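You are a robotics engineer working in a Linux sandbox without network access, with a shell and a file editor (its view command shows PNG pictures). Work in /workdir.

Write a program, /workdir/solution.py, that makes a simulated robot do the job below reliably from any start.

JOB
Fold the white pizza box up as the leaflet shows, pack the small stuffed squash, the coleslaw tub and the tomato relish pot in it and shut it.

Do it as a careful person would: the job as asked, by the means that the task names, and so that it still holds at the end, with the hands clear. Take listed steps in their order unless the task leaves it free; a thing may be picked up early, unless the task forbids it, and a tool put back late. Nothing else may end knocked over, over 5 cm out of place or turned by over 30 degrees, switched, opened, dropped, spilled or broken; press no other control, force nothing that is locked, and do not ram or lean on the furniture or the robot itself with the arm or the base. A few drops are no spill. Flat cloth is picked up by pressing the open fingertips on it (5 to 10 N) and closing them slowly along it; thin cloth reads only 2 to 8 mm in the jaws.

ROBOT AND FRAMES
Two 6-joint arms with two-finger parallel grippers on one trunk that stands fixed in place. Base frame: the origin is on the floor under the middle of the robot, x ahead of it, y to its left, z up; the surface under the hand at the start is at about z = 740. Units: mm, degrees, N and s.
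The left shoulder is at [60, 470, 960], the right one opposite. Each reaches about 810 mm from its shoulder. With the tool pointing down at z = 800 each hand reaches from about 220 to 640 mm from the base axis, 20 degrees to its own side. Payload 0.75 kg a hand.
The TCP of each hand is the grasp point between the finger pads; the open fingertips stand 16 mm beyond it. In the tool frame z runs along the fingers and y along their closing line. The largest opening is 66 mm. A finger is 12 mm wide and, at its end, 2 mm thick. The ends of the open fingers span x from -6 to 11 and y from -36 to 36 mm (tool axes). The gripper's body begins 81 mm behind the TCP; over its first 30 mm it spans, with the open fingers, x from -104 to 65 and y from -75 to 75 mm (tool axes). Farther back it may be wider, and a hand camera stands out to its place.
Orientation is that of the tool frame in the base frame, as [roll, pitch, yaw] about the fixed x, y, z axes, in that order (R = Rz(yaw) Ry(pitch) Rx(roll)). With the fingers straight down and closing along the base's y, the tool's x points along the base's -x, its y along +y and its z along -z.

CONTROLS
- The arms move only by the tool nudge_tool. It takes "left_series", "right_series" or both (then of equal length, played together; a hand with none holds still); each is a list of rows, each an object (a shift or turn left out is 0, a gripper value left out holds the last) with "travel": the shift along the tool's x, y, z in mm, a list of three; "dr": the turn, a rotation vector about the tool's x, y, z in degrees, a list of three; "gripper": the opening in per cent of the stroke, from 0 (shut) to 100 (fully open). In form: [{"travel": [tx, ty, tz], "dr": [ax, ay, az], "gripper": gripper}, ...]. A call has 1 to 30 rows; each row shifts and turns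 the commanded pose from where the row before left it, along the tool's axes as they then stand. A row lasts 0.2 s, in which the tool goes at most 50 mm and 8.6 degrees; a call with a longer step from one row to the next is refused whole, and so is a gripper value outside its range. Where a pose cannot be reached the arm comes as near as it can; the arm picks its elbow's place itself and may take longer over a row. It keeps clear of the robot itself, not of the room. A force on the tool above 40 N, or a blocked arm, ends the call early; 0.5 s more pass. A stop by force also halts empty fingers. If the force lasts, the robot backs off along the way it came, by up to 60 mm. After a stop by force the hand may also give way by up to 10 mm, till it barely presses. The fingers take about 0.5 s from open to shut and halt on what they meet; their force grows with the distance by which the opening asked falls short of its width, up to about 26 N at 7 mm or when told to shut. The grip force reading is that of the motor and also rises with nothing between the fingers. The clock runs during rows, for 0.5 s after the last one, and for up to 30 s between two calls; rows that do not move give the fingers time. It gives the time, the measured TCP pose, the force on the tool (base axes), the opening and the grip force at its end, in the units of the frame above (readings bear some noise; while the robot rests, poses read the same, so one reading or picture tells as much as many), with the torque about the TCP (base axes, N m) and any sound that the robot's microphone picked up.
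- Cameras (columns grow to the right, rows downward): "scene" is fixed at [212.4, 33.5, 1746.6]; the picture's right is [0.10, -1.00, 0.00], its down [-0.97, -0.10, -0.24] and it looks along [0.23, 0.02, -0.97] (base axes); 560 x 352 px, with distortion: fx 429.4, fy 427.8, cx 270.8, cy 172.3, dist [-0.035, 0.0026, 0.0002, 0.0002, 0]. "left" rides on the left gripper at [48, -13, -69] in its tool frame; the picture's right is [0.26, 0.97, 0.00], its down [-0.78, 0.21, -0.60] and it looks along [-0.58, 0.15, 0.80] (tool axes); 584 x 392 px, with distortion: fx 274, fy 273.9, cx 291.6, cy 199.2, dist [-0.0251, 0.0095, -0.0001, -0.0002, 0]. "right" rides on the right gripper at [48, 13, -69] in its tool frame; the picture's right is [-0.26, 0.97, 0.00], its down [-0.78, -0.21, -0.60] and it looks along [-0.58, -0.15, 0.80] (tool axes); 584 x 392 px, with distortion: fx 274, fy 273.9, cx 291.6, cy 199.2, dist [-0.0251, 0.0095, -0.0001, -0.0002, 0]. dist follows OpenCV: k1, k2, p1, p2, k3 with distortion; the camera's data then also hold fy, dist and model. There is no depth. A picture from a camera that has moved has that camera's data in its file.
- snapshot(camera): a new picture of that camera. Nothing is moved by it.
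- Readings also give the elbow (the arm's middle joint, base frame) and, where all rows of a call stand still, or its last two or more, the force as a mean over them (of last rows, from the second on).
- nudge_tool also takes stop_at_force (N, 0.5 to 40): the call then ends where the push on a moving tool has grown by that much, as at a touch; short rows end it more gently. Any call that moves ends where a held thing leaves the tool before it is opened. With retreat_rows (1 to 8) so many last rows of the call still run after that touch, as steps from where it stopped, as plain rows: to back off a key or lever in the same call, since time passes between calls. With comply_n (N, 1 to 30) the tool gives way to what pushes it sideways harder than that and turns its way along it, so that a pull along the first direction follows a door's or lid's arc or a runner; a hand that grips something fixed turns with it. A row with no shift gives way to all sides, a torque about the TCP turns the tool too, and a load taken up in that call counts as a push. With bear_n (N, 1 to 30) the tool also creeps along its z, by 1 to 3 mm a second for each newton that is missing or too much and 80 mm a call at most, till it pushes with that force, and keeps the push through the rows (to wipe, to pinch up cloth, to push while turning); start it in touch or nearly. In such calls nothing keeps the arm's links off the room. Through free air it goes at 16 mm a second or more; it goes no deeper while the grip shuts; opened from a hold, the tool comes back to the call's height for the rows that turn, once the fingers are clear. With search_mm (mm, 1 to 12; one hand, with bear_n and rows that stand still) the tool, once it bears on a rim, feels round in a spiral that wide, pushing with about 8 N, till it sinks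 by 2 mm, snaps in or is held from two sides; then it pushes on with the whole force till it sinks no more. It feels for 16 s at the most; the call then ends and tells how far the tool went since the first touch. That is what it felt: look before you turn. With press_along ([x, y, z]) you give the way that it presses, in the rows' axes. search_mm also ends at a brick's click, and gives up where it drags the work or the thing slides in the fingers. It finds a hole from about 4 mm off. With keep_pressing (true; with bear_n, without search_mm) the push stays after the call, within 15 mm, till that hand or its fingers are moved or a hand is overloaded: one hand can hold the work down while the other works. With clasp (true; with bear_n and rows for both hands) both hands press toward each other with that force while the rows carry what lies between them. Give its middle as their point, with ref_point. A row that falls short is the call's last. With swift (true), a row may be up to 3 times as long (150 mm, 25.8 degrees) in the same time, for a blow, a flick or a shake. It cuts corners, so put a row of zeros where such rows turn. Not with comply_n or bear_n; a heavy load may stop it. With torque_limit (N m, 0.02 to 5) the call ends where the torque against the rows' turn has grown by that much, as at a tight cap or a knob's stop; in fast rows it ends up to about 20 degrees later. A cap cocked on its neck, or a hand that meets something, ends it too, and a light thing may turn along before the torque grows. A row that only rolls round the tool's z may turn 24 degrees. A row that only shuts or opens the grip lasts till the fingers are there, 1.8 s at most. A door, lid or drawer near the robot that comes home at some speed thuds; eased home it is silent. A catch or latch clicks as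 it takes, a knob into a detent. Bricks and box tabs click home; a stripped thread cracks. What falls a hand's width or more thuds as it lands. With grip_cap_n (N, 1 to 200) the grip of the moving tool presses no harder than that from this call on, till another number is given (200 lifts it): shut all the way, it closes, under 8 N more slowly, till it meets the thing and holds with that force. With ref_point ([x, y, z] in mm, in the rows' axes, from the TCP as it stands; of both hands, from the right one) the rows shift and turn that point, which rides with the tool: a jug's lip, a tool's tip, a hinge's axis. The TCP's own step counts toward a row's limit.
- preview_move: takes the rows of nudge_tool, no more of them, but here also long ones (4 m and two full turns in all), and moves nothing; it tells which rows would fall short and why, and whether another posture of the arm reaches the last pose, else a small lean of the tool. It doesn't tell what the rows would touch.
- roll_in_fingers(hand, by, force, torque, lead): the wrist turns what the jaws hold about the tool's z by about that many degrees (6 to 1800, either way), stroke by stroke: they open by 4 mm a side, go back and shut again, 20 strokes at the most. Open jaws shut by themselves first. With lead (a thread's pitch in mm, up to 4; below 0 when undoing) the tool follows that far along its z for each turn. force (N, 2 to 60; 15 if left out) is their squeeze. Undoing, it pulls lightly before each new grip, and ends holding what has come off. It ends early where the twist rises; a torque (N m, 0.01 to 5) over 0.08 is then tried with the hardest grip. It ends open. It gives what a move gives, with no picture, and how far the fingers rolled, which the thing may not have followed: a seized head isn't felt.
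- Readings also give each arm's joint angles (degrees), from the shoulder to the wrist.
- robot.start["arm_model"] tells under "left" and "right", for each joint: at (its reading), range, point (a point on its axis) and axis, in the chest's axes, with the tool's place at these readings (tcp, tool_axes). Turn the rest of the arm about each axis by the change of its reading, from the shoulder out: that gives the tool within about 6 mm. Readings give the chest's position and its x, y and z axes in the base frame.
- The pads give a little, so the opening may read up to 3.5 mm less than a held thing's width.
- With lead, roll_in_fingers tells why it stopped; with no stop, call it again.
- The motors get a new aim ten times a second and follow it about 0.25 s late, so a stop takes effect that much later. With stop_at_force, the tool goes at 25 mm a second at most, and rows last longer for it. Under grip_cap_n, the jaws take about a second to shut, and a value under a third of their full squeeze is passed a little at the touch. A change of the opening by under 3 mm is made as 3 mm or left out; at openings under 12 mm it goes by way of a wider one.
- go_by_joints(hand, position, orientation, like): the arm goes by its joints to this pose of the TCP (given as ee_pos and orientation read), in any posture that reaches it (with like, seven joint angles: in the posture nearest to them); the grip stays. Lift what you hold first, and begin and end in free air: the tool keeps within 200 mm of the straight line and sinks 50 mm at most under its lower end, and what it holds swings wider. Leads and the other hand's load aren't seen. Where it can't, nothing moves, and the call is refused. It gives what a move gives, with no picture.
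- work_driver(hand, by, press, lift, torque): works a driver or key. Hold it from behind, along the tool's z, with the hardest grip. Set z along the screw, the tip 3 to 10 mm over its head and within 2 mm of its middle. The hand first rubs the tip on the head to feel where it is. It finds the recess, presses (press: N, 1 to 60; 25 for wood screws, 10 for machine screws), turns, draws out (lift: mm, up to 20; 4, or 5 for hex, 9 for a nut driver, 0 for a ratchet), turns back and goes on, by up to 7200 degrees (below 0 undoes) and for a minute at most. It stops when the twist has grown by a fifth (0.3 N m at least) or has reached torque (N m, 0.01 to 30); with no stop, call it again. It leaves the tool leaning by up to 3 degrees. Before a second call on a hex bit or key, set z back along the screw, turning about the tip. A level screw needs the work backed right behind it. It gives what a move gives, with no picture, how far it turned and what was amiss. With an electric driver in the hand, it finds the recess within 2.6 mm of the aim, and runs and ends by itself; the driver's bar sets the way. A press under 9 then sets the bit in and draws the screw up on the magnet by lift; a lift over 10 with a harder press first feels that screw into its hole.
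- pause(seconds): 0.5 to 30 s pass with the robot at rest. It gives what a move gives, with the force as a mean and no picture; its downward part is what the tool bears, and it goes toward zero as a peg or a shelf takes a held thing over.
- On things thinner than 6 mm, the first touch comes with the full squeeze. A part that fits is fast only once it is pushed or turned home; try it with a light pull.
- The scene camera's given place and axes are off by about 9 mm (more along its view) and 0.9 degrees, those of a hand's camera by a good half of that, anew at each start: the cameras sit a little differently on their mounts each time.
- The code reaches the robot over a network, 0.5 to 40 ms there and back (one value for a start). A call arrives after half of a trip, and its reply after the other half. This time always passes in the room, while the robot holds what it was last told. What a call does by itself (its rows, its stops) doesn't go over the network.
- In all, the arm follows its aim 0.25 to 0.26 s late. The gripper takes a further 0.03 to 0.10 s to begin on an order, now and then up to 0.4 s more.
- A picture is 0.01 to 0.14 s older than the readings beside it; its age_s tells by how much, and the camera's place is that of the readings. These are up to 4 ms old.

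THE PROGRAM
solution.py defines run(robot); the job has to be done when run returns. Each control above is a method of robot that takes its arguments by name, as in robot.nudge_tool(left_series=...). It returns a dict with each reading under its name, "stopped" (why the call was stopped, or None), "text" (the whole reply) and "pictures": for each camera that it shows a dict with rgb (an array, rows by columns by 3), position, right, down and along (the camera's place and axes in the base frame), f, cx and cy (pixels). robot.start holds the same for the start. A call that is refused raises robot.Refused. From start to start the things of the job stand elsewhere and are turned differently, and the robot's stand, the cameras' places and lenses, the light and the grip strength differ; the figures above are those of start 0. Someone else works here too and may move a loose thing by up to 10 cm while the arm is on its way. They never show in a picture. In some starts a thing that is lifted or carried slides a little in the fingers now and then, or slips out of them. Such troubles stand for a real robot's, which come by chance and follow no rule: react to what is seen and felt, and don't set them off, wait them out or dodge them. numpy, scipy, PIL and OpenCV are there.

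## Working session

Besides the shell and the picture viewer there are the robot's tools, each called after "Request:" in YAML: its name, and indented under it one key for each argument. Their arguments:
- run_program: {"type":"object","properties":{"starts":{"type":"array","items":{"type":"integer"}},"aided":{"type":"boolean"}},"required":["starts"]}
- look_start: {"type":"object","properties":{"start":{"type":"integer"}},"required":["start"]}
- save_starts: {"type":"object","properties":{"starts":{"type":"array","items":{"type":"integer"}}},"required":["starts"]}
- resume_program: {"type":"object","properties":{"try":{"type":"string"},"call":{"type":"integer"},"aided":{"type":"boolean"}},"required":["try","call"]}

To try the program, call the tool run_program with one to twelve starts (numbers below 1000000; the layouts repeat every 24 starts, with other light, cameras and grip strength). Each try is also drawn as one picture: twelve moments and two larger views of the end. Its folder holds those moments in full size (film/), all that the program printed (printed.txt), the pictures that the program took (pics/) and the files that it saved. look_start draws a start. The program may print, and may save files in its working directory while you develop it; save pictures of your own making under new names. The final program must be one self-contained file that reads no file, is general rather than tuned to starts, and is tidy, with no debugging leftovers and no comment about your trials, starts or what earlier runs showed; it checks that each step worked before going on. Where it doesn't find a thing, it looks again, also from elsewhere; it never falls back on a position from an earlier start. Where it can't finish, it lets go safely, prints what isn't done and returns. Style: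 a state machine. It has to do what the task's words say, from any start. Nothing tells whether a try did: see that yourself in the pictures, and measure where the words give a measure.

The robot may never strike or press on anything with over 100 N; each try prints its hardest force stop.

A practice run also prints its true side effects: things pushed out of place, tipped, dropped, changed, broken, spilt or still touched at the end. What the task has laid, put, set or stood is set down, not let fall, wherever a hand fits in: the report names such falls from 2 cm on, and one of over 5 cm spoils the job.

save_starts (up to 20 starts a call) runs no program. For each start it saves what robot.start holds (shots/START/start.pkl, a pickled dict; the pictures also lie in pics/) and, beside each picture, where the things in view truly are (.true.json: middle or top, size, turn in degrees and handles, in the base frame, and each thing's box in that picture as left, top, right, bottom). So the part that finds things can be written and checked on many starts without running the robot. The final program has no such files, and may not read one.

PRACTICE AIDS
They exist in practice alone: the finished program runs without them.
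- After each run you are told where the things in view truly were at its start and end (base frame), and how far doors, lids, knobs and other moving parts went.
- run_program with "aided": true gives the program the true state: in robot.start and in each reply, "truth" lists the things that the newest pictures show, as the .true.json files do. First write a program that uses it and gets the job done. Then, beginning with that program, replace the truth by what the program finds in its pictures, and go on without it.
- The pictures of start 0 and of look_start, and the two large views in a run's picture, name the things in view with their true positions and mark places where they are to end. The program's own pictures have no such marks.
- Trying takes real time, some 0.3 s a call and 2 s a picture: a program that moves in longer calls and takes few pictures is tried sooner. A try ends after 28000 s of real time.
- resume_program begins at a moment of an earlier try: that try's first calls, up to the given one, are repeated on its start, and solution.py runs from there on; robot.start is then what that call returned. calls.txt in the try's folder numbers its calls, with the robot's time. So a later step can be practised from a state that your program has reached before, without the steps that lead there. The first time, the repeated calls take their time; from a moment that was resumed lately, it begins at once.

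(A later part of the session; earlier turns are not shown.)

```bash
cd /workdir; cat src/c_card.py src/d_see.py
```

```text
# ---------------------------------------------------------------- the box

CARD = 2.8
SIDE_X, WALL_Y, EAR_Y, WALL = 101.5, 86.6, 83.3, 49.0
LID_X, LID_LENGTH = 97.3, 163.1
(BASE, NEAR_SIDE, FAR_SIDE, NEAR_FRONT_EAR, FAR_FRONT_EAR, NEAR_BACK_EAR, FAR_BACK_EAR,
 FRONT, TOP, INNER, BACK, LID, NEAR_WING, FAR_WING, FLAP) = range(15)
SIDES = {-1: NEAR_SIDE, 1: FAR_SIDE}
WINGS = {-1: NEAR_WING, 1: FAR_WING}
EARS = {(-1, 1): NEAR_FRONT_EAR, (1, 1): FAR_FRONT_EAR, (-1, -1): NEAR_BACK_EAR, (1, -1): FAR_BACK_EAR}


class Panel(NamedTuple):
    """A panel of the flat blank: x points away from the robot and y to the front wall."""
    parent: int
    crease: np.ndarray
    out: np.ndarray
    outline: np.ndarray


def blank():
    def panel(parent, crease, out, outline, sx=1):
        flip = vec(sx, 1, 1)
        return Panel(parent, vec(*crease, CARD / 2) * flip, out * flip, (np.array(outline) * flip[:2])[::sx])

    def strip(near, near_y, far, far_y):
        return [(near, near_y), (far, far_y), (-far, far_y), (-near, near_y)]

    def pair(parent, crease, out, outline):
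        return [panel(parent[sx] if isinstance(parent, dict) else parent, crease, out, outline, sx)
                for sx in (-1, 1)]

    return [
        panel(BASE, (0, 0), X, strip(SIDE_X, -WALL_Y, SIDE_X, WALL_Y)),
        *pair(BASE, (SIDE_X, 0), X, [(SIDE_X, -EAR_Y), (150.1, -EAR_Y), (150.1, EAR_Y), (SIDE_X, EAR_Y)]),
        *pair(SIDES, (126, EAR_Y), Y, [(104.4, EAR_Y), (148.2, EAR_Y), (148.2, 122), (138.2, 142.4), (104.4, 142.4)]),
        *pair(SIDES, (126, -EAR_Y), -Y,
              [(104.4, -140.1), (138.3, -140.1), (148.2, -120), (148.2, -EAR_Y), (104.4, -EAR_Y)]),
        panel(BASE, (0, WALL_Y), Y, strip(SIDE_X, WALL_Y, SIDE_X, 135.6)),
        panel(FRONT, (0, 135.6), Y, strip(98.5, 135.6, 98.1, 142.4)),
        panel(TOP, (0, 142.4), Y, strip(98.1, 142.4, 95.7, 188.6)),
        panel(BASE, (0, -WALL_Y), -Y, strip(SIDE_X, -135.6, SIDE_X, -WALL_Y)),
        panel(BACK, (0, -135.6), -Y, strip(LID_X, -298.7, LID_X, -135.6)),
        *pair(LID, (LID_X, -232), X, [(LID_X, -292), (137.5, -276), (137.5, -186.5), (128.5, -169.5), (121, -158),
                                      (113, -149.5), (105, -144.5), (LID_X, -142.6)]),
        panel(LID, (0, -298.7), -Y, strip(80.4, -339.2, 92, -298.7))]


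PANELS = blank()
TABS = [np.array([(39, 188.6), (73, 188.6), (73, 191.5), (39, 191.5)])[::sx] * (sx, 1) for sx in (-1, 1)]
SLOTS = [np.array([(38, 77), (38, 81.5), (74, 81.5), (74, 77)])[::sx] * (sx, 1) for sx in (-1, 1)]


def carried_by():
    """Which panels (rows) each crease (columns) carries."""
    table = np.eye(len(PANELS))
    for index, panel in enumerate(PANELS):
        table[index] = np.maximum(table[index], table[panel.parent])
    table[:, BASE] = 0
    return table


CARRIED = carried_by()


class Box(NamedTuple):
    """Where the box lies, how far each crease is bent, and how well that is known."""
    centre: np.ndarray
    yaw: float
    angles: np.ndarray = np.zeros(len(PANELS))
    doubts: np.ndarray = np.full(len(PANELS), .7)

    @property
    def axes(self):
        return about(2, self.yaw)

    def at(self, *point):
        return self.centre + self.axes @ vec(*point)

    def local(self, point):
        return (point - self.centre) @ self.axes

    def bent(self, panel, angle, doubt):
        angles, doubts = self.angles.copy(), self.doubts.copy()
        angles[panel], doubts[panel] = angle, doubt
        return self._replace(angles=angles, doubts=doubts)

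    def moved(self, shift, spin=0, pivot=None):
        pivot = self.centre if pivot is None else vec(*pivot[:2], TABLE)
        centre = pivot + about(2, spin) @ (self.centre - pivot) + vec(*shift[:2], 0)
        return self._replace(centre=centre, yaw=self.yaw + spin)

    def frames(self):
        """Origin and axes that take each panel from the flat blank to where it is."""
        bends = turn(np.cross([panel.out for panel in PANELS], Z) * self.angles[:, None])
        origins, axes = [self.centre], [self.axes]
        for panel, bend in zip(PANELS[1:], bends[1:]):
            origins.append(origins[panel.parent] + axes[panel.parent] @ (panel.crease - bend @ panel.crease))
            axes.append(axes[panel.parent] @ bend)
        return np.array(origins), np.array(axes)


class Sheet:
    """The card as convex plates, with points along their edges and across their faces."""

    PLANES = 10

    def __init__(self):
        plates = list(enumerate(panel.outline for panel in PANELS)) + [(INNER, tab) for tab in TABS]
        self.owner = np.array([index for index, _ in plates])
        planes, marks, spots = [], [], []
        for index, outline in plates:
            sides = []
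            for a, b in self._sides(outline):
                crease = self._crease(index, a, b)
                out = np.cross(unit(b - a), Z)
                sides.append((*out, out @ a, crease is None))
                for point in self._along(a, b):
                    marks.append((index, BASE, *point, *unit(b - a)))
                    if crease != index:
                        marks.append((index, crease or BASE, *(point + CARD * Z), *unit(b - a)))
            planes.append(([(*Z, CARD, 0), (*-Z, 0, 0)] + sides * 2)[:self.PLANES])
            middle = outline.mean(0)
            spots += [(index, *(middle + share * (corner - middle)), CARD / 2)
                      for corner in outline for share in (.4, .8) if np.ptp(outline, axis=0).min() > 20]
        self.first_slot = len(marks)
        marks += [(BASE, BASE, *(point + CARD * Z), *unit(b - a))
                  for slot in SLOTS for a, b in self._sides(slot) for point in self._along(a, b)]
        planes, marks, spots = np.array(planes), np.array(marks), np.array(spots)
        self.normals, self.offsets, self.cut = planes[..., :3], planes[..., 3], planes[..., 4] > 0
        self.panel, self.valley = marks[:, 0].astype(int), marks[:, 1].astype(int)
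        self.points, self.tangents = marks[:, 2:5], marks[:, 5:]
        self.spot_panel, self.spots = spots[:, 0].astype(int), spots[:, 1:]

    @staticmethod
    def _sides(outline):
        corners = np.column_stack([outline, np.zeros(len(outline))])
        return zip(corners, np.roll(corners, -1, 0))

    @staticmethod
    def _along(a, b):
        count = int(round(norm(b - a) / 8))
        return [a + (b - a) * (k + .5) / count for k in range(count)]

    @staticmethod
    def _crease(index, a, b):
        """The panel whose crease runs along this side, if any."""
        for other, panel in enumerate(PANELS):
            if other != BASE and index in (other, panel.parent):
                if max(abs((end - panel.crease) @ panel.out) for end in (a, b)) < .1:
                    return other
        return None

    def shades(self, frames, eye, rays):
        """How far each ray goes until it meets card, and about how dark the card looks there."""
        origins, axes = frames[0][self.owner], frames[1][self.owner]
        normals = np.einsum("kij,kmj->kmi", axes, self.normals)
        room = self.offsets - np.einsum("kmi,ki->km", normals, eye - origins)
        rate = np.einsum("kmi,ni->mkn", normals.astype("f4"), rays.astype("f4"), optimize=True) + np.float32(1e-9)
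        reach = room.T[..., None].astype("f4") / rate
        entries = np.where(rate < 0, reach, np.float32(-1))
        entry = entries.max(0)
        entry[(entry > np.where(rate > 0, reach, np.float32(1e9)).min(0)) | (entry < 0)] = 1e9
        plate, each = entry.argmin(0), np.arange(len(rays))
        plane = entries[:, plate, each].argmax(0)
        upward = normals[plate, np.minimum(plane, 1), 2]
        return entry[plate, each], np.where(self.cut[plate, plane], 1.3, np.minimum(.55 * (1 - upward), .75))


SHEET = Sheet()


# ---------------------------------------------------------------- seeing the box

class View:
    """A picture freed of distortion, with its camera's place in the room."""

    DIRECTIONS = 16

    def __init__(self, picture, eye, axes, pivot):
        self.eye, self.axes, self.pivot = eye, axes, pivot
        self.focal, self.middle = vec(picture["f"], picture["fy"]), vec(picture["cx"], picture["cy"])
        lens = np.array([[picture["f"], 0, picture["cx"]], [0, picture["fy"], picture["cy"]], [0, 0, 1]])
        self.rgb = cv2.undistort(np.asarray(picture["rgb"], np.uint8), lens, vec(*picture["dist"]))
        self.size = vec(*self.rgb.shape[1::-1])
        smooth = cv2.GaussianBlur(self.rgb.astype("f4"), (0, 0), .8)
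        self.colour = smooth * (200 / np.percentile(smooth.reshape(-1, 3)[::7], 97, axis=0)).astype("f4")
        red, green, blue = cv2.split(self.colour)
        self.green = (green - red) / (green + red + 20) / .08
        shade = -np.log(blue + 15) / .3
        self.channels = shade, self.green, np.maximum(self.green, -.3) + .6 * shade
        self.dark = np.maximum(red, green) < 66
        solid = cv2.morphologyEx(self.dark.astype("u1"), cv2.MORPH_OPEN, np.ones((8, 8), "u1"))
        self.hidden = cv2.dilate(solid, np.ones((9, 9), "u1")).astype("f4")
        self.hidden[:3] = self.hidden[-3:] = self.hidden[:, :3] = self.hidden[:, -3:] = 1
        self._votes = {}

    def pixels(self, points):
        seen = (points - self.eye) @ self.axes
        return seen[..., :2] / np.maximum(seen[..., 2:], 1) * self.focal + self.middle

    def rays(self, pixels):
        flat = (pixels - self.middle) / self.focal
        return unit(np.concatenate([flat, np.ones_like(flat[..., :1])], -1)) @ self.axes.T

    def on_level(self, pixels, height):
        rays = self.rays(pixels)
        return self.eye + rays * (height - self.eye[2]) / np.minimum(rays[..., 2:], -1e-3)

    def nudged(self, rise, tilt):
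        """The same picture with the camera raised, and tilted about its pivot."""
        other, spin = copy.copy(self), turn([*tilt, 0])
        other.pivot = self.pivot + rise * Z
        other.eye, other.axes = other.pivot + spin @ (self.eye - self.pivot), spin @ self.axes
        return other

    def carried(self, seen, known):
        """The same picture with the camera moved so that the box, as it was seen, lies where it is known to."""
        other = copy.copy(self)
        other.eye, other.pivot = known.at(*seen.local(self.eye)), known.at(*seen.local(self.pivot))
        other.axes = known.axes @ seen.axes.T @ self.axes
        return other

    @staticmethod
    def sample(image, pixels):
        pixels = pixels.astype("f4")
        return cv2.remap(image, pixels[..., 0], pixels[..., 1], cv2.INTER_LINEAR, borderMode=cv2.BORDER_REPLICATE)

    def votes(self, slack):
        """Half-size maps of how well an edge of each kind and direction, or a face, fits within some pixels."""
        if slack not in self._votes:
            disc = cv2.getStructuringElement(cv2.MORPH_ELLIPSE, (slack | 1, slack | 1))
            clear, maps = 1 - self.hidden[::2, ::2], []
            for channel in self.channels:
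                dx, dy = (cv2.Sobel(cv2.pyrDown(channel), cv2.CV_32F, *d, scale=.25) for d in ((1, 0), (0, 1)))
                for angle in np.arange(self.DIRECTIONS) * 360 / self.DIRECTIONS:
                    c, s = float(cosd(angle)), float(sind(angle))
                    step = np.clip(2.2 * (c * dx + s * dy - 1.4 * np.abs(c * dy - s * dx)) - .2, 0, 1) * clear
                    maps.append((cv2.blur(cv2.dilate(step, disc), (3, 3)) - .35) * clear)
            maps.append(-cv2.erode((self.green[::2, ::2] > .6) * clear, disc))
            self._votes[slack] = np.array(maps, "f4")
        return self._votes[slack]


class Edges:
    """The edges of the box that a view should show, each with the way its picture gets greener or darker."""

    def __init__(self, view, box):
        self.frames = origins, axes = box.frames()
        inward = np.array([panel.out for panel in PANELS]) * np.tan(np.radians(np.clip(box.angles, 0, 130) / 2))[:, None]
        flat = SHEET.points - CARD / 2 * inward[SHEET.valley]
        points = origins[SHEET.panel] + np.einsum("nij,nj->ni", axes[SHEET.panel], flat)
        pixels = view.pixels(points)
        index = np.flatnonzero(np.all((pixels > -40) & (pixels < view.size + 40), 1)
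                               & ((points - view.eye) @ view.axes[:, 2] > 40))
        points, pixels = points[index], pixels[index]
        along = view.pixels(points + np.einsum("nij,nj->ni", axes[SHEET.panel[index]], SHEET.tangents[index])) - pixels
        normals = unit(along[:, ::-1] * [1, -1] + 1e-9)
        distance = norm(points - view.eye)
        aside = normals * np.maximum(.7 * view.focal[0] / distance, .6)[:, None]
        reach, shade = SHEET.shades(self.frames, view.eye, view.rays(np.concatenate([pixels + aside, pixels - aside])))
        reach, shade = reach.reshape(2, -1), shade.reshape(2, -1)
        rim = reach.max(0) > 1e8
        step = np.where(rim, np.sign(reach[0] - reach[1]), shade[0] - shade[1])
        slot = index >= SHEET.first_slot
        step[slot] = -1
        keep = (np.abs(reach.min(0) - distance) < 5) & (np.abs(step) > .15) & ~(slot & rim)
        bright = np.where(step > 0, shade[1], shade[0]) < .1
        self.points, self.panel, self.channel = points[keep], SHEET.panel[index][keep], (rim * (1 + bright))[keep]
        self.normals = (normals * np.sign(step)[:, None])[keep]
        self.weights = (np.minimum(norm(along), 1) * np.where(rim, 1, np.minimum(.8 * np.abs(step), .6)))[keep]

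    def measure(self, view, window):
        """How far each edge lies from its place along its normal, how clear it is, and whether it is in sight."""
        pixels = view.pixels(self.points)
        steps = np.arange(-window - 2, window + 2.1, .5)
        line = pixels[:, None] + steps[:, None] * self.normals[:, None]
        along = self.normals[:, None, ::-1] * [1.5, -1.5]
        profile = np.choose(self.channel[:, None], [sum(view.sample(channel, line + k * along) for k in (-1, 0, 1)) / 3
                                                    for channel in view.channels])
        clear = view.sample(view.hidden, line)[:, 3:-3] < .5
        rise, steps = (profile[:, 6:] - profile[:, :-6]) * clear, steps[3:-3]
        before, peak, after = rise[:, :-2], rise[:, 1:-1], rise[:, 2:]
        worth = (peak >= before) * (peak > after) * (before != 0) * (after != 0) * np.clip(2.5 * peak - .3, 0, 1)
        each, best = np.arange(len(pixels)), np.argmax(worth * np.exp(-(steps[1:-1] / window) ** 2), 1)
        a, b, c = before[each, best], peak[each, best], after[each, best]
        offsets = steps[1:-1][best] + .25 * np.clip((a - c) / np.minimum(a - 2 * b + c, -1e-6), -1, 1)
        return offsets, worth[each, best], clear[:, len(steps) // 2]

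    def slopes(self, view, pivot):
        """Pixels along the normals for each mm or degree of the box's place, the camera's error and the creases."""
        seen = (self.points - view.eye) @ view.axes
        scaled = self.normals * view.focal / seen[:, 2:]
        pull = np.column_stack([scaled, -(scaled * seen[:, :2]).sum(1) / seen[:, 2]]) @ view.axes.T
        origins, axes = self.frames
        creases = origins + np.einsum("kij,kj->ki", axes, [panel.crease for panel in PANELS])
        hinges = np.einsum("kij,kj->ki", axes, np.cross([panel.out for panel in PANELS], Z))
        bends = (np.cross(self.points[:, None] - creases, pull[:, None]) * hinges).sum(2) * CARRIED[self.panel]
        turns = np.column_stack([np.cross(self.points - pivot, pull)[:, 2],
                                 -np.cross(self.points - view.pivot, pull)[:, :2], bends])
        return np.column_stack([pull * [1, 1, -1], np.radians(turns)])


class Fit(NamedTuple):
    """The box and the corrected view that explain a picture."""
    box: Box
    view: View
    score: float
    share: float  # of the edges in sight, those that were found
    blur: float  # how unsure the box's place is under the view's pivot
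    found: np.ndarray  # for each panel, the found and the missed edges
    missed: np.ndarray

    def good(self):
        return self.share > .62 and self.score > 12


def refine(view, expected, start, doubt, windows=(7, 5, 3, 2.5, 2)):
    """Draw the box onto the edges near it. doubt: of its place and yaw, and of the camera's height and tilt."""
    place, yaw, rise, tilt = doubt
    spread = np.concatenate([[place, place, rise, yaw, tilt, tilt], expected.doubts])
    pivot = vec(*view.pivot[:2], TABLE)
    change = np.concatenate([(start.at(*expected.local(pivot)) - pivot)[:2], [0, start.yaw - expected.yaw, 0, 0],
                             start.angles - expected.angles])

    def state():
        box = expected.moved(change[:2], change[3], pivot)._replace(angles=expected.angles + change[6:])
        return box, view.nudged(change[2], change[4:6])

    for window in windows:
        box, seen = state()
        edges = Edges(seen, box)
        if len(edges.points) < 5:
            return Fit(box, seen, -np.inf, 0, np.inf, *np.zeros((2, len(PANELS))))
        offsets, worth, in_sight = edges.measure(seen, window)
        slopes, step = edges.slopes(seen, pivot + vec(*change[:2], 0)), np.zeros(len(change))
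        for scale in (.7 * window, .45 * window, .3 * window):
            weights = edges.weights * worth / (1 + ((offsets - slopes @ step) / scale) ** 2) ** 2 / .8 ** 2
            normal = slopes.T @ (slopes * weights[:, None]) + np.diag(spread ** -2.)
            step = np.linalg.solve(normal, slopes.T @ (weights * offsets) - change / spread ** 2)
        change = change + step
    box, seen = state()
    left = np.sqrt(np.diag(np.linalg.inv(normal)))
    hits = worth / (1 + ((offsets - slopes @ step) / 1.3) ** 4)
    found, missed = (np.bincount(edges.panel, edges.weights * in_sight * w, len(PANELS)) for w in (hits, 1 - hits))
    score = found.sum() - .5 * missed.sum() - np.log1p((change / spread) ** 2 / 2).sum()
    return Fit(box._replace(doubts=left[6:]), seen, score, found.sum() / (found.sum() + missed.sum() + 1),
               norm(left[:2]), found, missed)


def search(view, box, reach, spin, pitch):
    """The best place for a box of this shape within some mm and degrees, tried pitch mm apart, and its score."""
    edges = Edges(view, box)
    spots = edges.frames[0][SHEET.spot_panel] + np.einsum("nij,nj->ni", edges.frames[1][SHEET.spot_panel], SHEET.spots)
    if len(edges.points) < 5:
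        return -np.inf, box
    pivot = np.average(edges.points, 0, edges.weights)
    votes = view.votes(int(np.clip(pitch * view.focal[0] / norm(pivot - view.eye) * .8, 2, 15)))
    heading = np.round(atand(*edges.normals.T[::-1]) * View.DIRECTIONS / 360).astype(int) % View.DIRECTIONS
    layers = np.concatenate([heading + View.DIRECTIONS * edges.channel, np.full(len(spots), len(votes) - 1)])
    weights = np.concatenate([edges.weights, np.ones(len(spots))]).astype("f4")
    points = np.concatenate([edges.points, spots])
    steps = pitch * np.arange(-int(reach / pitch), int(reach / pitch) + 1)
    shifts = np.array([(x, y, 0) for x in steps for y in steps if np.hypot(x, y) <= reach + pitch / 2])
    moves, results = (shifts @ view.axes).astype("f4")[:, None], []
    for angle in pitch / 2 * np.arange(-int(2 * spin / pitch), int(2 * spin / pitch) + 1):
        seen = ((pivot + (points - pivot) @ about(2, angle).T - view.eye) @ view.axes).astype("f4")
        depth = np.maximum(seen[:, 2] + moves[..., 2], 1)
        column, row = (np.clip((seen[:, k] + moves[..., k]) / depth * float(view.focal[k] / 2) + float(view.middle[k] / 2 + .5),
                               0, votes.shape[2 - k] - 1).astype("i4") for k in (0, 1))
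        scores = votes[layers, row, column] @ weights
        results.append((scores.max(), box.moved(shifts[scores.argmax()], angle, pivot)))
    return max(results, key=lambda result: result[0])


def locate(view, expected, doubt):
    """Find the box in a view: a search over its place and its least known creases, then a fine fit."""
    place, yaw = doubt[:2]
    unsure = [panel for panel in np.argsort(-expected.doubts) if expected.doubts[panel] > 3]

    def bendings(box, panel, pitch):
        reach = int(2.2 * expected.doubts[panel] / pitch)
        angles = expected.angles[panel] + pitch * np.arange(-reach, reach + 1)
        return [box.bent(panel, angle, expected.doubts[panel]) for angle in angles if angle > min(expected.angles[panel], 0) - pitch]

    def ranked(results):
        return [box for _, box in sorted(results, key=lambda result: -result[0])]

    pitch = float(np.clip(place / 2.5, 3, 10))
    shapes = bendings(expected, unsure[0], 10) if unsure else [expected]
    turns = 12 * np.arange(-int(yaw / 6), int(yaw / 6) + 1)
    starts = ranked(search(view, shape.moved(NOWHERE, angle), 2.5 * place, min(2.5 * yaw, 7 if len(turns) > 1 else 15), pitch)
                    for shape in shapes for angle in turns)
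    fits = []
    for box in starts[:3]:
        if pitch > 5:
            box = search(view, box, pitch, pitch / 2, 3)[1]
        for panel in sorted(unsure):
            box = ranked(search(view, shape, 0, 0, 4) for shape in bendings(box, panel, 5))[0]
        fits.append(refine(view, expected, box, doubt))
    return max(fits, key=lambda fit: fit.score)


def camera_mount(side, picture):
    """Where a hand's camera sits in the tool frame, from the outlines of the open fingers against the card."""
    eye, axes = nominal_mount(side)
    view, marks = View(picture, eye, axes, NOWHERE), []
    for s in (-1, 1):
        inner, outer, end = vec(-1.8, s * 33, 14.6), vec(8, s * 35.1, 14.6), vec(8, s * 33, 14.6)
        for corner, run, out in ((inner, vec(-.365, s * .101, -1), -X), (outer, vec(.201, s * .434, -1), X)):
            marks += [(corner + t * run, run, out) for t in np.linspace(3, 35, 9)]
        marks += [(inner + t * (end - inner), X, Z) for t in np.linspace(.2, .7, 5)]
    points, runs, outs = np.swapaxes(marks, 0, 1)
    bright = cv2.GaussianBlur(view.rgb[..., 1].astype("f4"), (0, 0), .7)

    def project(error):
        view.eye, view.axes = eye + error[:3], axes @ turn(error[3:])
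        return view.pixels(points)

    error = np.zeros(6)
    for window, scale in ((45, 10), (30, 5), (15, 3), (8, 1.5), (4, .5), (3, .3)):
        pixels = project(error)
        normals = unit((view.pixels(points + .1 * runs) - pixels)[:, ::-1] * [1, -1])
        normals *= np.sign(((view.pixels(points + .1 * outs) - pixels) * normals).sum(1))[:, None]
        steps = np.arange(-window - 2, window + 2.1, .25)
        profile = view.sample(bright, pixels[:, None] + steps[:, None] * normals[:, None])
        rise = (profile[:, 12:-4] - profile[:, 4:-12]) * (profile[:, :-16] < .55 * profile[:, 16:])
        found, clear = pixels + steps[8:-8][rise.argmax(1)][:, None] * normals, rise.max(1) > 15
        error = least_squares(lambda e: np.concatenate([((project(e) - found) * normals).sum(1) * clear, e[:3] * .1, e[3:] * 2]),
                              error, loss="cauchy", f_scale=scale).x
    agreed = np.mean(clear & (norm(project(error) - found) < 1.2))
    return agreed, (view.eye, view.axes)
```

```bash
cd /workdir; cat src/e_room.py src/f_work.py
```

```text
# ---------------------------------------------------------------- the room

def outline_of(box, every=9):
    """Points along the panels' edges, in the box's own frame."""
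    origins, axes = box._replace(centre=NOWHERE, yaw=0).frames()
    panel = SHEET.panel[::every]
    return origins[panel] + np.einsum("nij,nj->ni", axes[panel], SHEET.points[::every])


def hull_of(way):
    """Points on the outside of a hand that stands at a waypoint."""
    narrowing = np.sign(HULL[:, 1]) * (HULL[:, 2] > -60) * (OPEN - way.width) / 2
    return way.tcp() + (HULL - np.outer(narrowing, Y)) @ way.axes.T


def gap(way, points):
    """About how near a hand that stands at a waypoint comes to any of these points."""
    hull, lens = hull_of(way), way.tcp() + np.array([(66, 28, -66), (66, -28, -66)]) @ way.axes.T
    parts = hull[HULL[:, 2] >= -81], np.vstack([hull[HULL[:, 2] <= -81], lens])
    faces = [ConvexHull(part).equations for part in parts]
    return min((points @ face[:, :3].T + face[:, 3]).max(1).min() for face in faces)


class Places(NamedTuple):
    """Many places for the box at once."""
    centres: np.ndarray
    yaws: np.ndarray

    @classmethod
    def of(cls, *boxes):
        return cls(np.array([box.centre for box in boxes]), vec(*(box.yaw for box in boxes)))

    @classmethod
    def grid(cls, yaws):
        x, y, yaw = np.array(list(itertools.product(range(300, 561, 12), range(-450, 51, 20), yaws))).T
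        return cls(np.column_stack([x, y, np.full(len(x), TABLE)]), yaw)

    def some(self, which):
        return Places(self.centres[which], self.yaws[which])

    def at(self, points):
        return self.centres[:, None] + np.asarray(points, float) @ about(2, -self.yaws)


class Room:
    """A map of the table top: its near edge, the tall leaflet, and all else that is not bare."""

    CELL = 4
    CORNER = vec(0, -1100)
    SHAPE = 260, 460

    def __init__(self, box, views):
        cells = self.CORNER + self.CELL * np.moveaxis(np.indices(self.SHAPE), 0, -1)
        cells = np.dstack([cells, np.full(self.SHAPE, TABLE)])
        bare, white, card = np.zeros((3, *self.SHAPE), "u1")
        for panel in PANELS:
            corners = np.array([box.at(*corner, 0)[:2] for corner in panel.outline])
            cv2.fillConvexPoly(card, np.int32((corners - self.CORNER) / self.CELL + .5)[:, ::-1], 1)
        for view in views:
            pixels, steep = view.pixels(cells), unit(view.eye - cells)[..., 2] > .35
            green = cv2.erode((view.green > .55).astype("f4") * (1 - view.hidden), np.ones((3, 3), "u1"))
            bright = (view.channels[0] < -np.log(110) / .3) * (1 - view.hidden)
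            bare |= steep & (view.sample(green, pixels) > .5)
            white |= steep & (view.sample(bright, pixels) > .5)
        self.edge = self.CORNER[0] + self.CELL * np.argmax(bare.sum(1) > 25)
        clear = bare | self._morph(card, cv2.MORPH_DILATE, 20) | (cells[..., 0] < self.edge + 8)
        things = self._morph(1 - self._morph(clear, cv2.MORPH_CLOSE, 28), cv2.MORPH_CLOSE, 20)
        white = self._morph(self._morph(white & things, cv2.MORPH_CLOSE, 12), cv2.MORPH_OPEN, 76)
        count, labels = cv2.connectedComponents(white)
        tall = np.zeros(self.SHAPE, "u1")
        if count > 1:
            sheet = cv2.findNonZero((labels == 1 + np.bincount(labels.ravel())[1:].argmax()).astype("u1"))
            tall = things & self._morph(cv2.fillConvexPoly(tall, cv2.convexHull(sheet), 1), cv2.MORPH_DILATE, 76)
        self.tall, self.low = self._distance(tall), self._distance(things & (1 - tall))

    def _morph(self, mask, operation, size):
        return cv2.morphologyEx(mask, operation, cv2.getStructuringElement(cv2.MORPH_ELLIPSE, (size // self.CELL,) * 2))

    def _distance(self, mask):
        """Distance from the marked cells, below zero among them."""
        outside, inside = (np.minimum(cv2.distanceTransform(m, cv2.DIST_L2, 5), 200) for m in (1 - mask, mask))
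        return self.CELL * (outside - inside)

    def clearance(self, points, low=True):
        """How far points are from the robot's platform, from the leaflet, which leans back, and from low things."""
        row, column = (np.clip(((points[..., k] - self.CORNER[k]) / self.CELL + .5).astype("i4"), 0, self.SHAPE[k] - 1)
                       for k in (0, 1))
        height = points[..., 2] - TABLE
        room = np.minimum(off_platform(points) + 6, self.tall[row, column] + .3 * height)
        return np.minimum(room, np.maximum(self.low[row, column], 2 * (height - 50)) + 10) if low else room

    def leeway(self, hand, ways, places, low=True):
        """For each place of the box, the mm that a hand has to spare along these waypoints of the box's frame."""
        spare = hand.spare(places.at([way.tcp() for way in ways]),
                           about(2, places.yaws)[:, None] @ np.array([way.axes for way in ways]))
        for way in ways:
            spare = np.minimum(spare, self.clearance(places.at(hull_of(way)), low).min(1) + 8)
        return spare

    def footing(self, points, places):
        """For each place of the box, how far from the table's near edge these points of its frame lie."""
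        return places.at(points)[..., 0].min(1) - self.edge

    def berth(self, box, places):
        """For each place, the mm that the box has to spare; its flaps may overhang the table's near edge."""
        floor = [(x * SIDE_X, y * WALL_Y, 0) for x in (-1, 1) for y in (-1, 1)]
        return np.minimum(self.clearance(places.at(outline_of(box))).min(1) + 5, self.footing(floor, places) + 40)


# ---------------------------------------------------------------- the workplace

# Doubts for a look: of the box's place and yaw, and of the camera's height and tilt.
HELD, NUDGED, LOST = (6, 2, .5, .5), (14, 4, 2, .5), (50, 14, 2, .5)
ENOUGH, AMPLE = 25, 50


class Step:
    """Something to do to the box. For planning it names its hands' key waypoints, by side, in the box's frame."""
    keys = more_keys = {}
    spots = ()  # where fingertips bear, which has to be on the table

    def margin(self, work, places):
        margins = [work.room.leeway(work.hands[side], ways, places) for side, ways in (*self.keys.items(), *self.more_keys.items())]
        if self.spots:
            margins.append(work.room.footing(self.spots, places) + 12)
        return np.min(margins, 0)


class Drag(Step):
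    """Press on the middle of the flat blank and draw it over the table."""
    PRESS = 9

    def __init__(self, heading):
        self.way = Way(vec(0, -72, CARD), lean(heading, 0))
        self.keys, self.spots = {1: [self.way]}, [self.way.point]

    def carry(self, work, path):
        hand = work.right
        work.approach(hand, self.way.shifted(Z * 80))
        work.glide(hand, work.placed([self.way.shifted(Z * 8)]))
        work.touch(hand, self.way._replace(push=-Z * self.PRESS))
        push = self.PRESS * (.45 * unit(path[-1].centre - work.box.centre) - Z)
        work.move(hand, [self.way.placed(box)._replace(push=push) for box in (work.box, path[-1])], step=15)
        work.box = path[-1]
        work.withdraw(hand, [self.way, self.way.shifted(Z * 80)])


class Slide(Step):
    """Pinch a wall that stands and steer the box by it."""

    def __init__(self, point, across):
        self.way = Way(point, frame(-Z, across), 24)
        self.keys = {1: [self.way]}

    def carry(self, work, path):
        hand, above = work.right, self.way.shifted(Z * 60)._replace(width=OPEN)
        pinched = self.way._replace(width=4, grip=0)
        work.park([work.left], work.ceiling())
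        work.approach(hand, above)
        work.home_in(hand, work.placed([self.way.shifted(Z * 34)]), within=2.5)
        work.glide(hand, work.placed([self.way]))
        work.move(hand, work.placed([pinched] * 3), grip_cap_n=200)
        if 1 < hand.opening < 12:
            work.move(hand, [pinched.shifted(Z).placed(box) for box in path], step=25)
            work.box = path[-1]
        work.withdraw(hand, [self.way.shifted(Z)] * 2 + [self.way.shifted(Z * 34), above])


class Workplace(Body):
    """The robot together with what it knows of the box and the room."""

    def __init__(self, robot):
        super().__init__(robot)
        self.box = Box(vec(420, -150, TABLE), 0)
        self.room = self.scene_camera = None
        self.items, self.packed, self.misses = {}, set(), []

    # -- seeing

    def scene_view(self, picture):
        given = vec(*picture["position"]), squared_up(np.array([picture[k] for k in ("right", "down", "along")]).T)
        return View(picture, *(self.scene_camera or given), self.box.centre)

    @staticmethod
    def hand_view(hand, picture, joints=None):
        (tcp, axes), (eye, lens) = hand.pose(joints), hand.camera
        return View(picture, tcp + axes @ eye, axes @ lens, tcp)

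    def fit(self, view, doubts):
        """The best fit to a view, searched for ever more widely until one is convincing; None without a good one."""
        raised = CARRIED @ np.abs(self.box.angles) > 8
        expected, fits = self.box._replace(doubts=np.maximum(self.box.doubts, np.where(raised, 2, .7))), []
        for doubt in doubts:
            fits.append(locate(view, expected, doubt))
            if fits[-1].good() and fits[-1].share > .75:
                break
        return max((fit for fit in fits if fit.good()), key=lambda fit: fit.score, default=None)

    def see(self, hand, doubts=(NUDGED, LOST)):
        """Bring the box, and the hand's height and tilt, up to date from its camera; tells whether that worked."""
        view = self.hand_view(hand, self.picture(hand.name))
        fit = self.fit(view, doubts)
        if fit:
            self.box = fit.box
            hand.raised(fit.view.pivot[2] - view.pivot[2])
            hand.twist = fit.view.axes @ view.axes.T @ hand.twist
        return fit

    def align(self, hand):
        """Make a hand agree with the other one about where the box is."""
        known = self.box
        if self.see(hand):
            tcp = hand.pose()[0]
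            apart = known.at(*self.box.local(tcp)) - tcp
            if norm(apart) > 15:
                raise Setback("the box was not where it had been")
            hand.amends, hand.twist = hand.amends + apart, known.axes @ self.box.axes.T @ hand.twist
            self.box = self.box._replace(centre=known.centre, yaw=known.yaw)

    def decide(self, hand, shapes):
        """Of the shapes that the box may now have, take the one that the pictures bear out best."""
        self.box = shapes[0]
        for way in [None, *itertools.islice(self.viewpoints(hand, max(map(self.ceiling, shapes))), 3)]:
            if way:
                self.travel(hand, way, max(map(self.ceiling, shapes)))
            view, fits = self.hand_view(hand, self.picture(hand.name)), []
            for self.box in shapes:
                fits.append(self.fit(view, [NUDGED]))
            best = max(filter(None, fits), key=lambda fit: fit.score, default=None)
            if best and best.share > .72 and best.score > 25:
                self.box = best.box
                return
        self.box = shapes[0]
        self.find(hand)

    def see_from_above(self):
        """Look for the box with the fixed camera, with both hands out of the way."""
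        self.park(self.hands.values(), self.ceiling())
        picture = self.picture("scene")
        return self.fit(self.scene_view(picture), [(14, 4, 10, 1), (110, 24, 10, 1)]), picture

    def viewpoints(self, hand, top=0):
        """Waypoints from which a hand sees the box from different sides, with its wrist in different postures."""
        target = self.box.at(0, -30, 0)
        bearing, top = atand(*(target - SHOULDER[hand.side])[1::-1]), max(top, self.ceiling())
        for swing, back, height, tilt, roll in ((30, 130, 170, -10, 0), (-30, 100, 170, -10, 0), (90, 100, 150, 0, 0),
                                                (40, 0, 95, 0, -35), (-50, 0, 95, 0, 35), (-90, 60, 150, 0, 0),
                                                (0, 160, 130, 15, 0), (30, 170, 140, 20, -20), (-30, 170, 140, 20, 20)):
            heading = bearing + swing * hand.side
            ahead = vec(cosd(heading), sind(heading), 0)
            way = Way(target - back * ahead + Z * max(height, top + 10), turn(ahead * roll * hand.side) @ lean(heading, tilt))
            clear = self.room is None or self.room.clearance(hull_of(way)).min() > 15
            if clear and hand.spare(way.tcp()[None], way.axes[None]) > 8 and way.point[0] > PLATFORM_FRONT + 50:
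                yield way

    def find(self, hand, unsure=()):
        """Look for the box from other viewpoints, then from above, until it is found and these creases are known."""
        for way in itertools.islice(self.viewpoints(hand), 3):
            self.travel(hand, way, self.ceiling())
            if self.see(hand) and all(self.box.doubts[panel] < 4 for panel in unsure):
                return
        fit = self.see_from_above()[0]
        if not fit:
            self.box = self.box._replace(doubts=np.where(self.box.angles > 5, np.maximum(self.box.doubts, 8), 2))
            raise Setback("the box is not to be seen")
        self.box = fit.box

    def spot(self, hand, food, near, reach):
        """Look for a food with a hand's camera, and note where it stands."""
        view = self.hand_view(hand, self.picture(hand.name))
        return self.note(view, Spotter(view, food).best(vec(*near[:2], TABLE + BOARD), reach, self.shunned(food)), .55)

    def shunned(self, food):
        return self.misses + [self.box.at(*other.packed().foot) for other in self.packed if other != food]

    def note(self, view, item, least):
        """Take a likely sighting as known, standing in the box, on the bare table or on the board."""
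        if item.score < least:
            return None
        around = view.pixels(item.seated(TABLE).foot + Spotter.ROUND * (item.food.width / 2 + 12))
        bare = np.mean(view.sample(view.green, around[None]) > .55) > .4
        boxed = np.all(np.abs(self.box.local(item.foot)[:2]) < (SIDE_X, WALL_Y))
        self.items[item.food] = item.seated(TABLE + (CARD if boxed else 0 if bare else BOARD))
        return self.items[item.food]

    def lose(self, food):
        self.items.pop(food, None)

    def find_food(self, foods):
        """Look for these foods from above, then with the hands' cameras across the table."""
        self.park(self.hands.values(), self.ceiling())
        view = self.scene_view(self.picture("scene"))
        for food in foods:
            self.note(view, Spotter(view, food).best(vec(480, 40, TABLE + BOARD), 400, self.shunned(food)), .8)
        for side, heading in ((-1, -25), (-1, -55), (-1, 0), (1, 55), (1, 25)):
            if all(food in self.items for food in foods):
                return
            hand, ahead = self.hands[side], vec(cosd(heading), sind(heading), 0)
            self.travel(hand, Way(SHOULDER[side] + 370 * ahead + Z * 30, lean(heading, -5)), 250)
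            for food in set(foods) - set(self.items):
                self.spot(hand, food, SHOULDER[side] + 500 * ahead, 240)
        if any(food not in self.items for food in foods):
            self.misses = []
            raise Setback("some of the food is not to be seen")

    # -- calibration

    def survey(self):
        """Find the blank, calibrate the right arm and the fixed camera on it, and map the table."""
        self.scene_camera = None
        before = self.see_from_above()[0]
        if not before:
            self.box = self.box.moved(self.box.axes @ vec(0, 40, 0))
            self.find(self.right)
            raise Setback("the box is not to be seen from above")
        self.box = before.box
        views = self.calibrate(self.right)
        known, self.box = self.box, before.box
        after, picture = self.see_from_above()
        if not after or norm(after.box.centre - before.box.centre) > 6:
            raise Setback("the box was moved")
        view, self.box = after.view.carried(after.box, known), known
        self.scene_camera = view.eye, view.axes
        self.room = Room(known, views + [view, self.scene_view(self.robot.start["pictures"]["scene"])])

    def calibrate(self, hand):
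        """Find a camera's mount and its arm's joint offsets from pictures of the box. Returns their views."""
        shots = []
        for way in itertools.islice(self.viewpoints(hand), 6):
            self.travel(hand, way, max(self.ceiling(), 95))
            shots.append((hand.joints, self.picture(hand.name)))
        agreed, camera = max((camera_mount(hand.side, picture) for _, picture in shots),
                             key=lambda result: result[0], default=(0, None))
        if agreed < .7:
            raise Setback(f"the {hand.name} fingers are not to be made out")
        hand.camera, sightings = camera, []
        for joints, picture in shots:
            view = self.hand_view(hand, picture, joints)
            expected = self.box._replace(doubts=np.minimum(self.box.doubts, 1.5))
            fit = max((locate(view.nudged(0, tilt), expected, (16, 3, 6, 3))
                       for tilt in itertools.product((-4, 0, 4), repeat=2)), key=lambda fit: fit.score)
            fit = refine(fit.view, fit.box._replace(angles=expected.angles, doubts=expected.doubts / 2), fit.box,
                         (30, 10, 30, 10), (4, 3, 2))
            if fit.good():
                sightings.append((joints, fit))
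        if len(sightings) < 3:
            raise Setback(f"the {hand.name} camera does not show the box well enough")
        self.box = hand.calibrate(sightings, self.box, known=self.room is not None)
        return [fit.view.carried(fit.box, self.box) for _, fit in sightings]

    # -- working at the box

    def placed(self, ways):
        return [way.placed(self.box) for way in ways]

    def ceiling(self, box=None):
        """A height at which the fingertips pass over the box and the food."""
        return max(75, outline_of(box or self.box)[:, 2].max() + 22)

    def approach(self, hand, way):
        """Take a hand to a waypoint over the box and look there."""
        aimed = way.placed(self.box)
        self.travel(hand, aimed, self.ceiling())
        if not self.see(hand):
            self.find(hand)
            self.travel(hand, aimed, self.ceiling())
        if norm(way.placed(self.box).point - aimed.point) > 22:
            raise Setback("the box was not where it had been")

    def withdraw(self, hand, ways, bent=()):
        """Leave the box along the waypoints and look at what has become of it, and of these creases."""
        ways = self.placed(ways)
        if not self.move(hand, ways + ways[-1:], free=True):
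            self.glide(hand, ways[-1:] * 2)
        if not self.see(hand) or any(self.box.doubts[panel] > 4 for panel in bent):
            self.find(hand, bent)

    def expect(self, panel, angle, beside=()):
        """Allow for a crease having been bent to rest at about this angle, or less, and for its neighbours yielding."""
        before = self.box.angles[panel]
        self.box = self.box.bent(panel, (before + 3 * angle) / 4, 4 + .4 * abs(angle - before))
        for other in beside:
            self.box = self.box.bent(other, self.box.angles[other], 5)

    def touch(self, hand, way):
        """Press a fingertip on the card at a waypoint, which tells the hand's true height."""
        way = way.placed(self.box)
        self.move(hand, [way._replace(push=NOWHERE), way])
        hand.raised(way.point[2] - hand.tip(way.finger)[2])

    # -- planning

    def margins(self, options, places):
        return np.array([step.margin(self, places) for step in options])

    def choose(self, tasks, later=()):
        """A step that has room for one of the tasks, each a list of options. The box is moved if there is none."""
        for _ in range(4):
            margins = [self.margins(options, Places.of(self.box))[:, 0] for options in tasks]
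            best = max(margin.max() for margin in margins)
            if best >= ENOUGH or not self.make_room(tasks, later, best):
                break
        if best < 0:
            raise Setback("there is no room to work at the box")
        options, margin = next(pair for pair in zip(tasks, margins) if pair[1].max() >= min(best, ENOUGH))
        return options[np.argmax(np.minimum(margin, AMPLE))]

    def carriers(self):
        """The ways in which the box can be moved in its present shape."""
        angles = self.box.angles
        walls = [(vec(sx * (SIDE_X + 27 * cosd(angles[side])), y, 28), X) for sx, side in SIDES.items()
                 if angles[side] > 65 for y in ((40,) if angles[BACK] > 15 else (0, -40, 40))]
        if angles[[FRONT, TOP, INNER]].sum() > 255:
            walls += [(vec(x, WALL_Y - 3, 28), Y) for x in (-10, -55)]
        return ([Slide(point, across * way_round) for point, across in walls for way_round in (1, -1)]
                + [Drag(heading) for heading in (90, 0, -90) if angles[BACK] < 15])

    def make_room(self, tasks, later, margin):
        """Move the box to where the tasks have more room than this margin; tells whether there is such a place."""
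        carriers = self.carriers()
        steering = np.array([isinstance(carrier, Slide) for carrier in carriers])
        places = Places.grid([self.box.yaw, *(range(-100, 41, 10) if steering.any() else ())])
        berth = self.room.berth(self.box, places)
        places, berth = places.some(berth > 0), berth[berth > 0]
        now, afterwards = ([np.clip(self.margins(options, places).max(0), -20, AMPLE) for options in group]
                           for group in (tasks, later))
        best = np.max(now, 0)
        worth = (2 * best + .3 * sum(now) + .25 * sum(afterwards) + .5 * np.minimum(berth, 30)
                 - .03 * norm(places.centres - self.box.centre) - .12 * np.abs(places.yaws - self.box.yaw))
        for index in [index for index in np.argsort(-worth) if best[index] > margin + 6][:400:4]:
            shift, spin = places.centres[index] - self.box.centre, places.yaws[index] - self.box.yaw
            path = [self.box.moved(u * shift, u * spin) for u in np.linspace(0, 1, 9)]
            berth = self.room.berth(self.box, Places.of(*path))
            leeway = self.margins(carriers, Places.of(*path)).min(1) * (steering | (spin == 0))
            if berth.min() > min(0, berth[0] - 3) and leeway.max() > 10:
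                carriers[np.argmax(np.minimum(leeway, AMPLE))].carry(self, path[1:])
                return True
        return False
```

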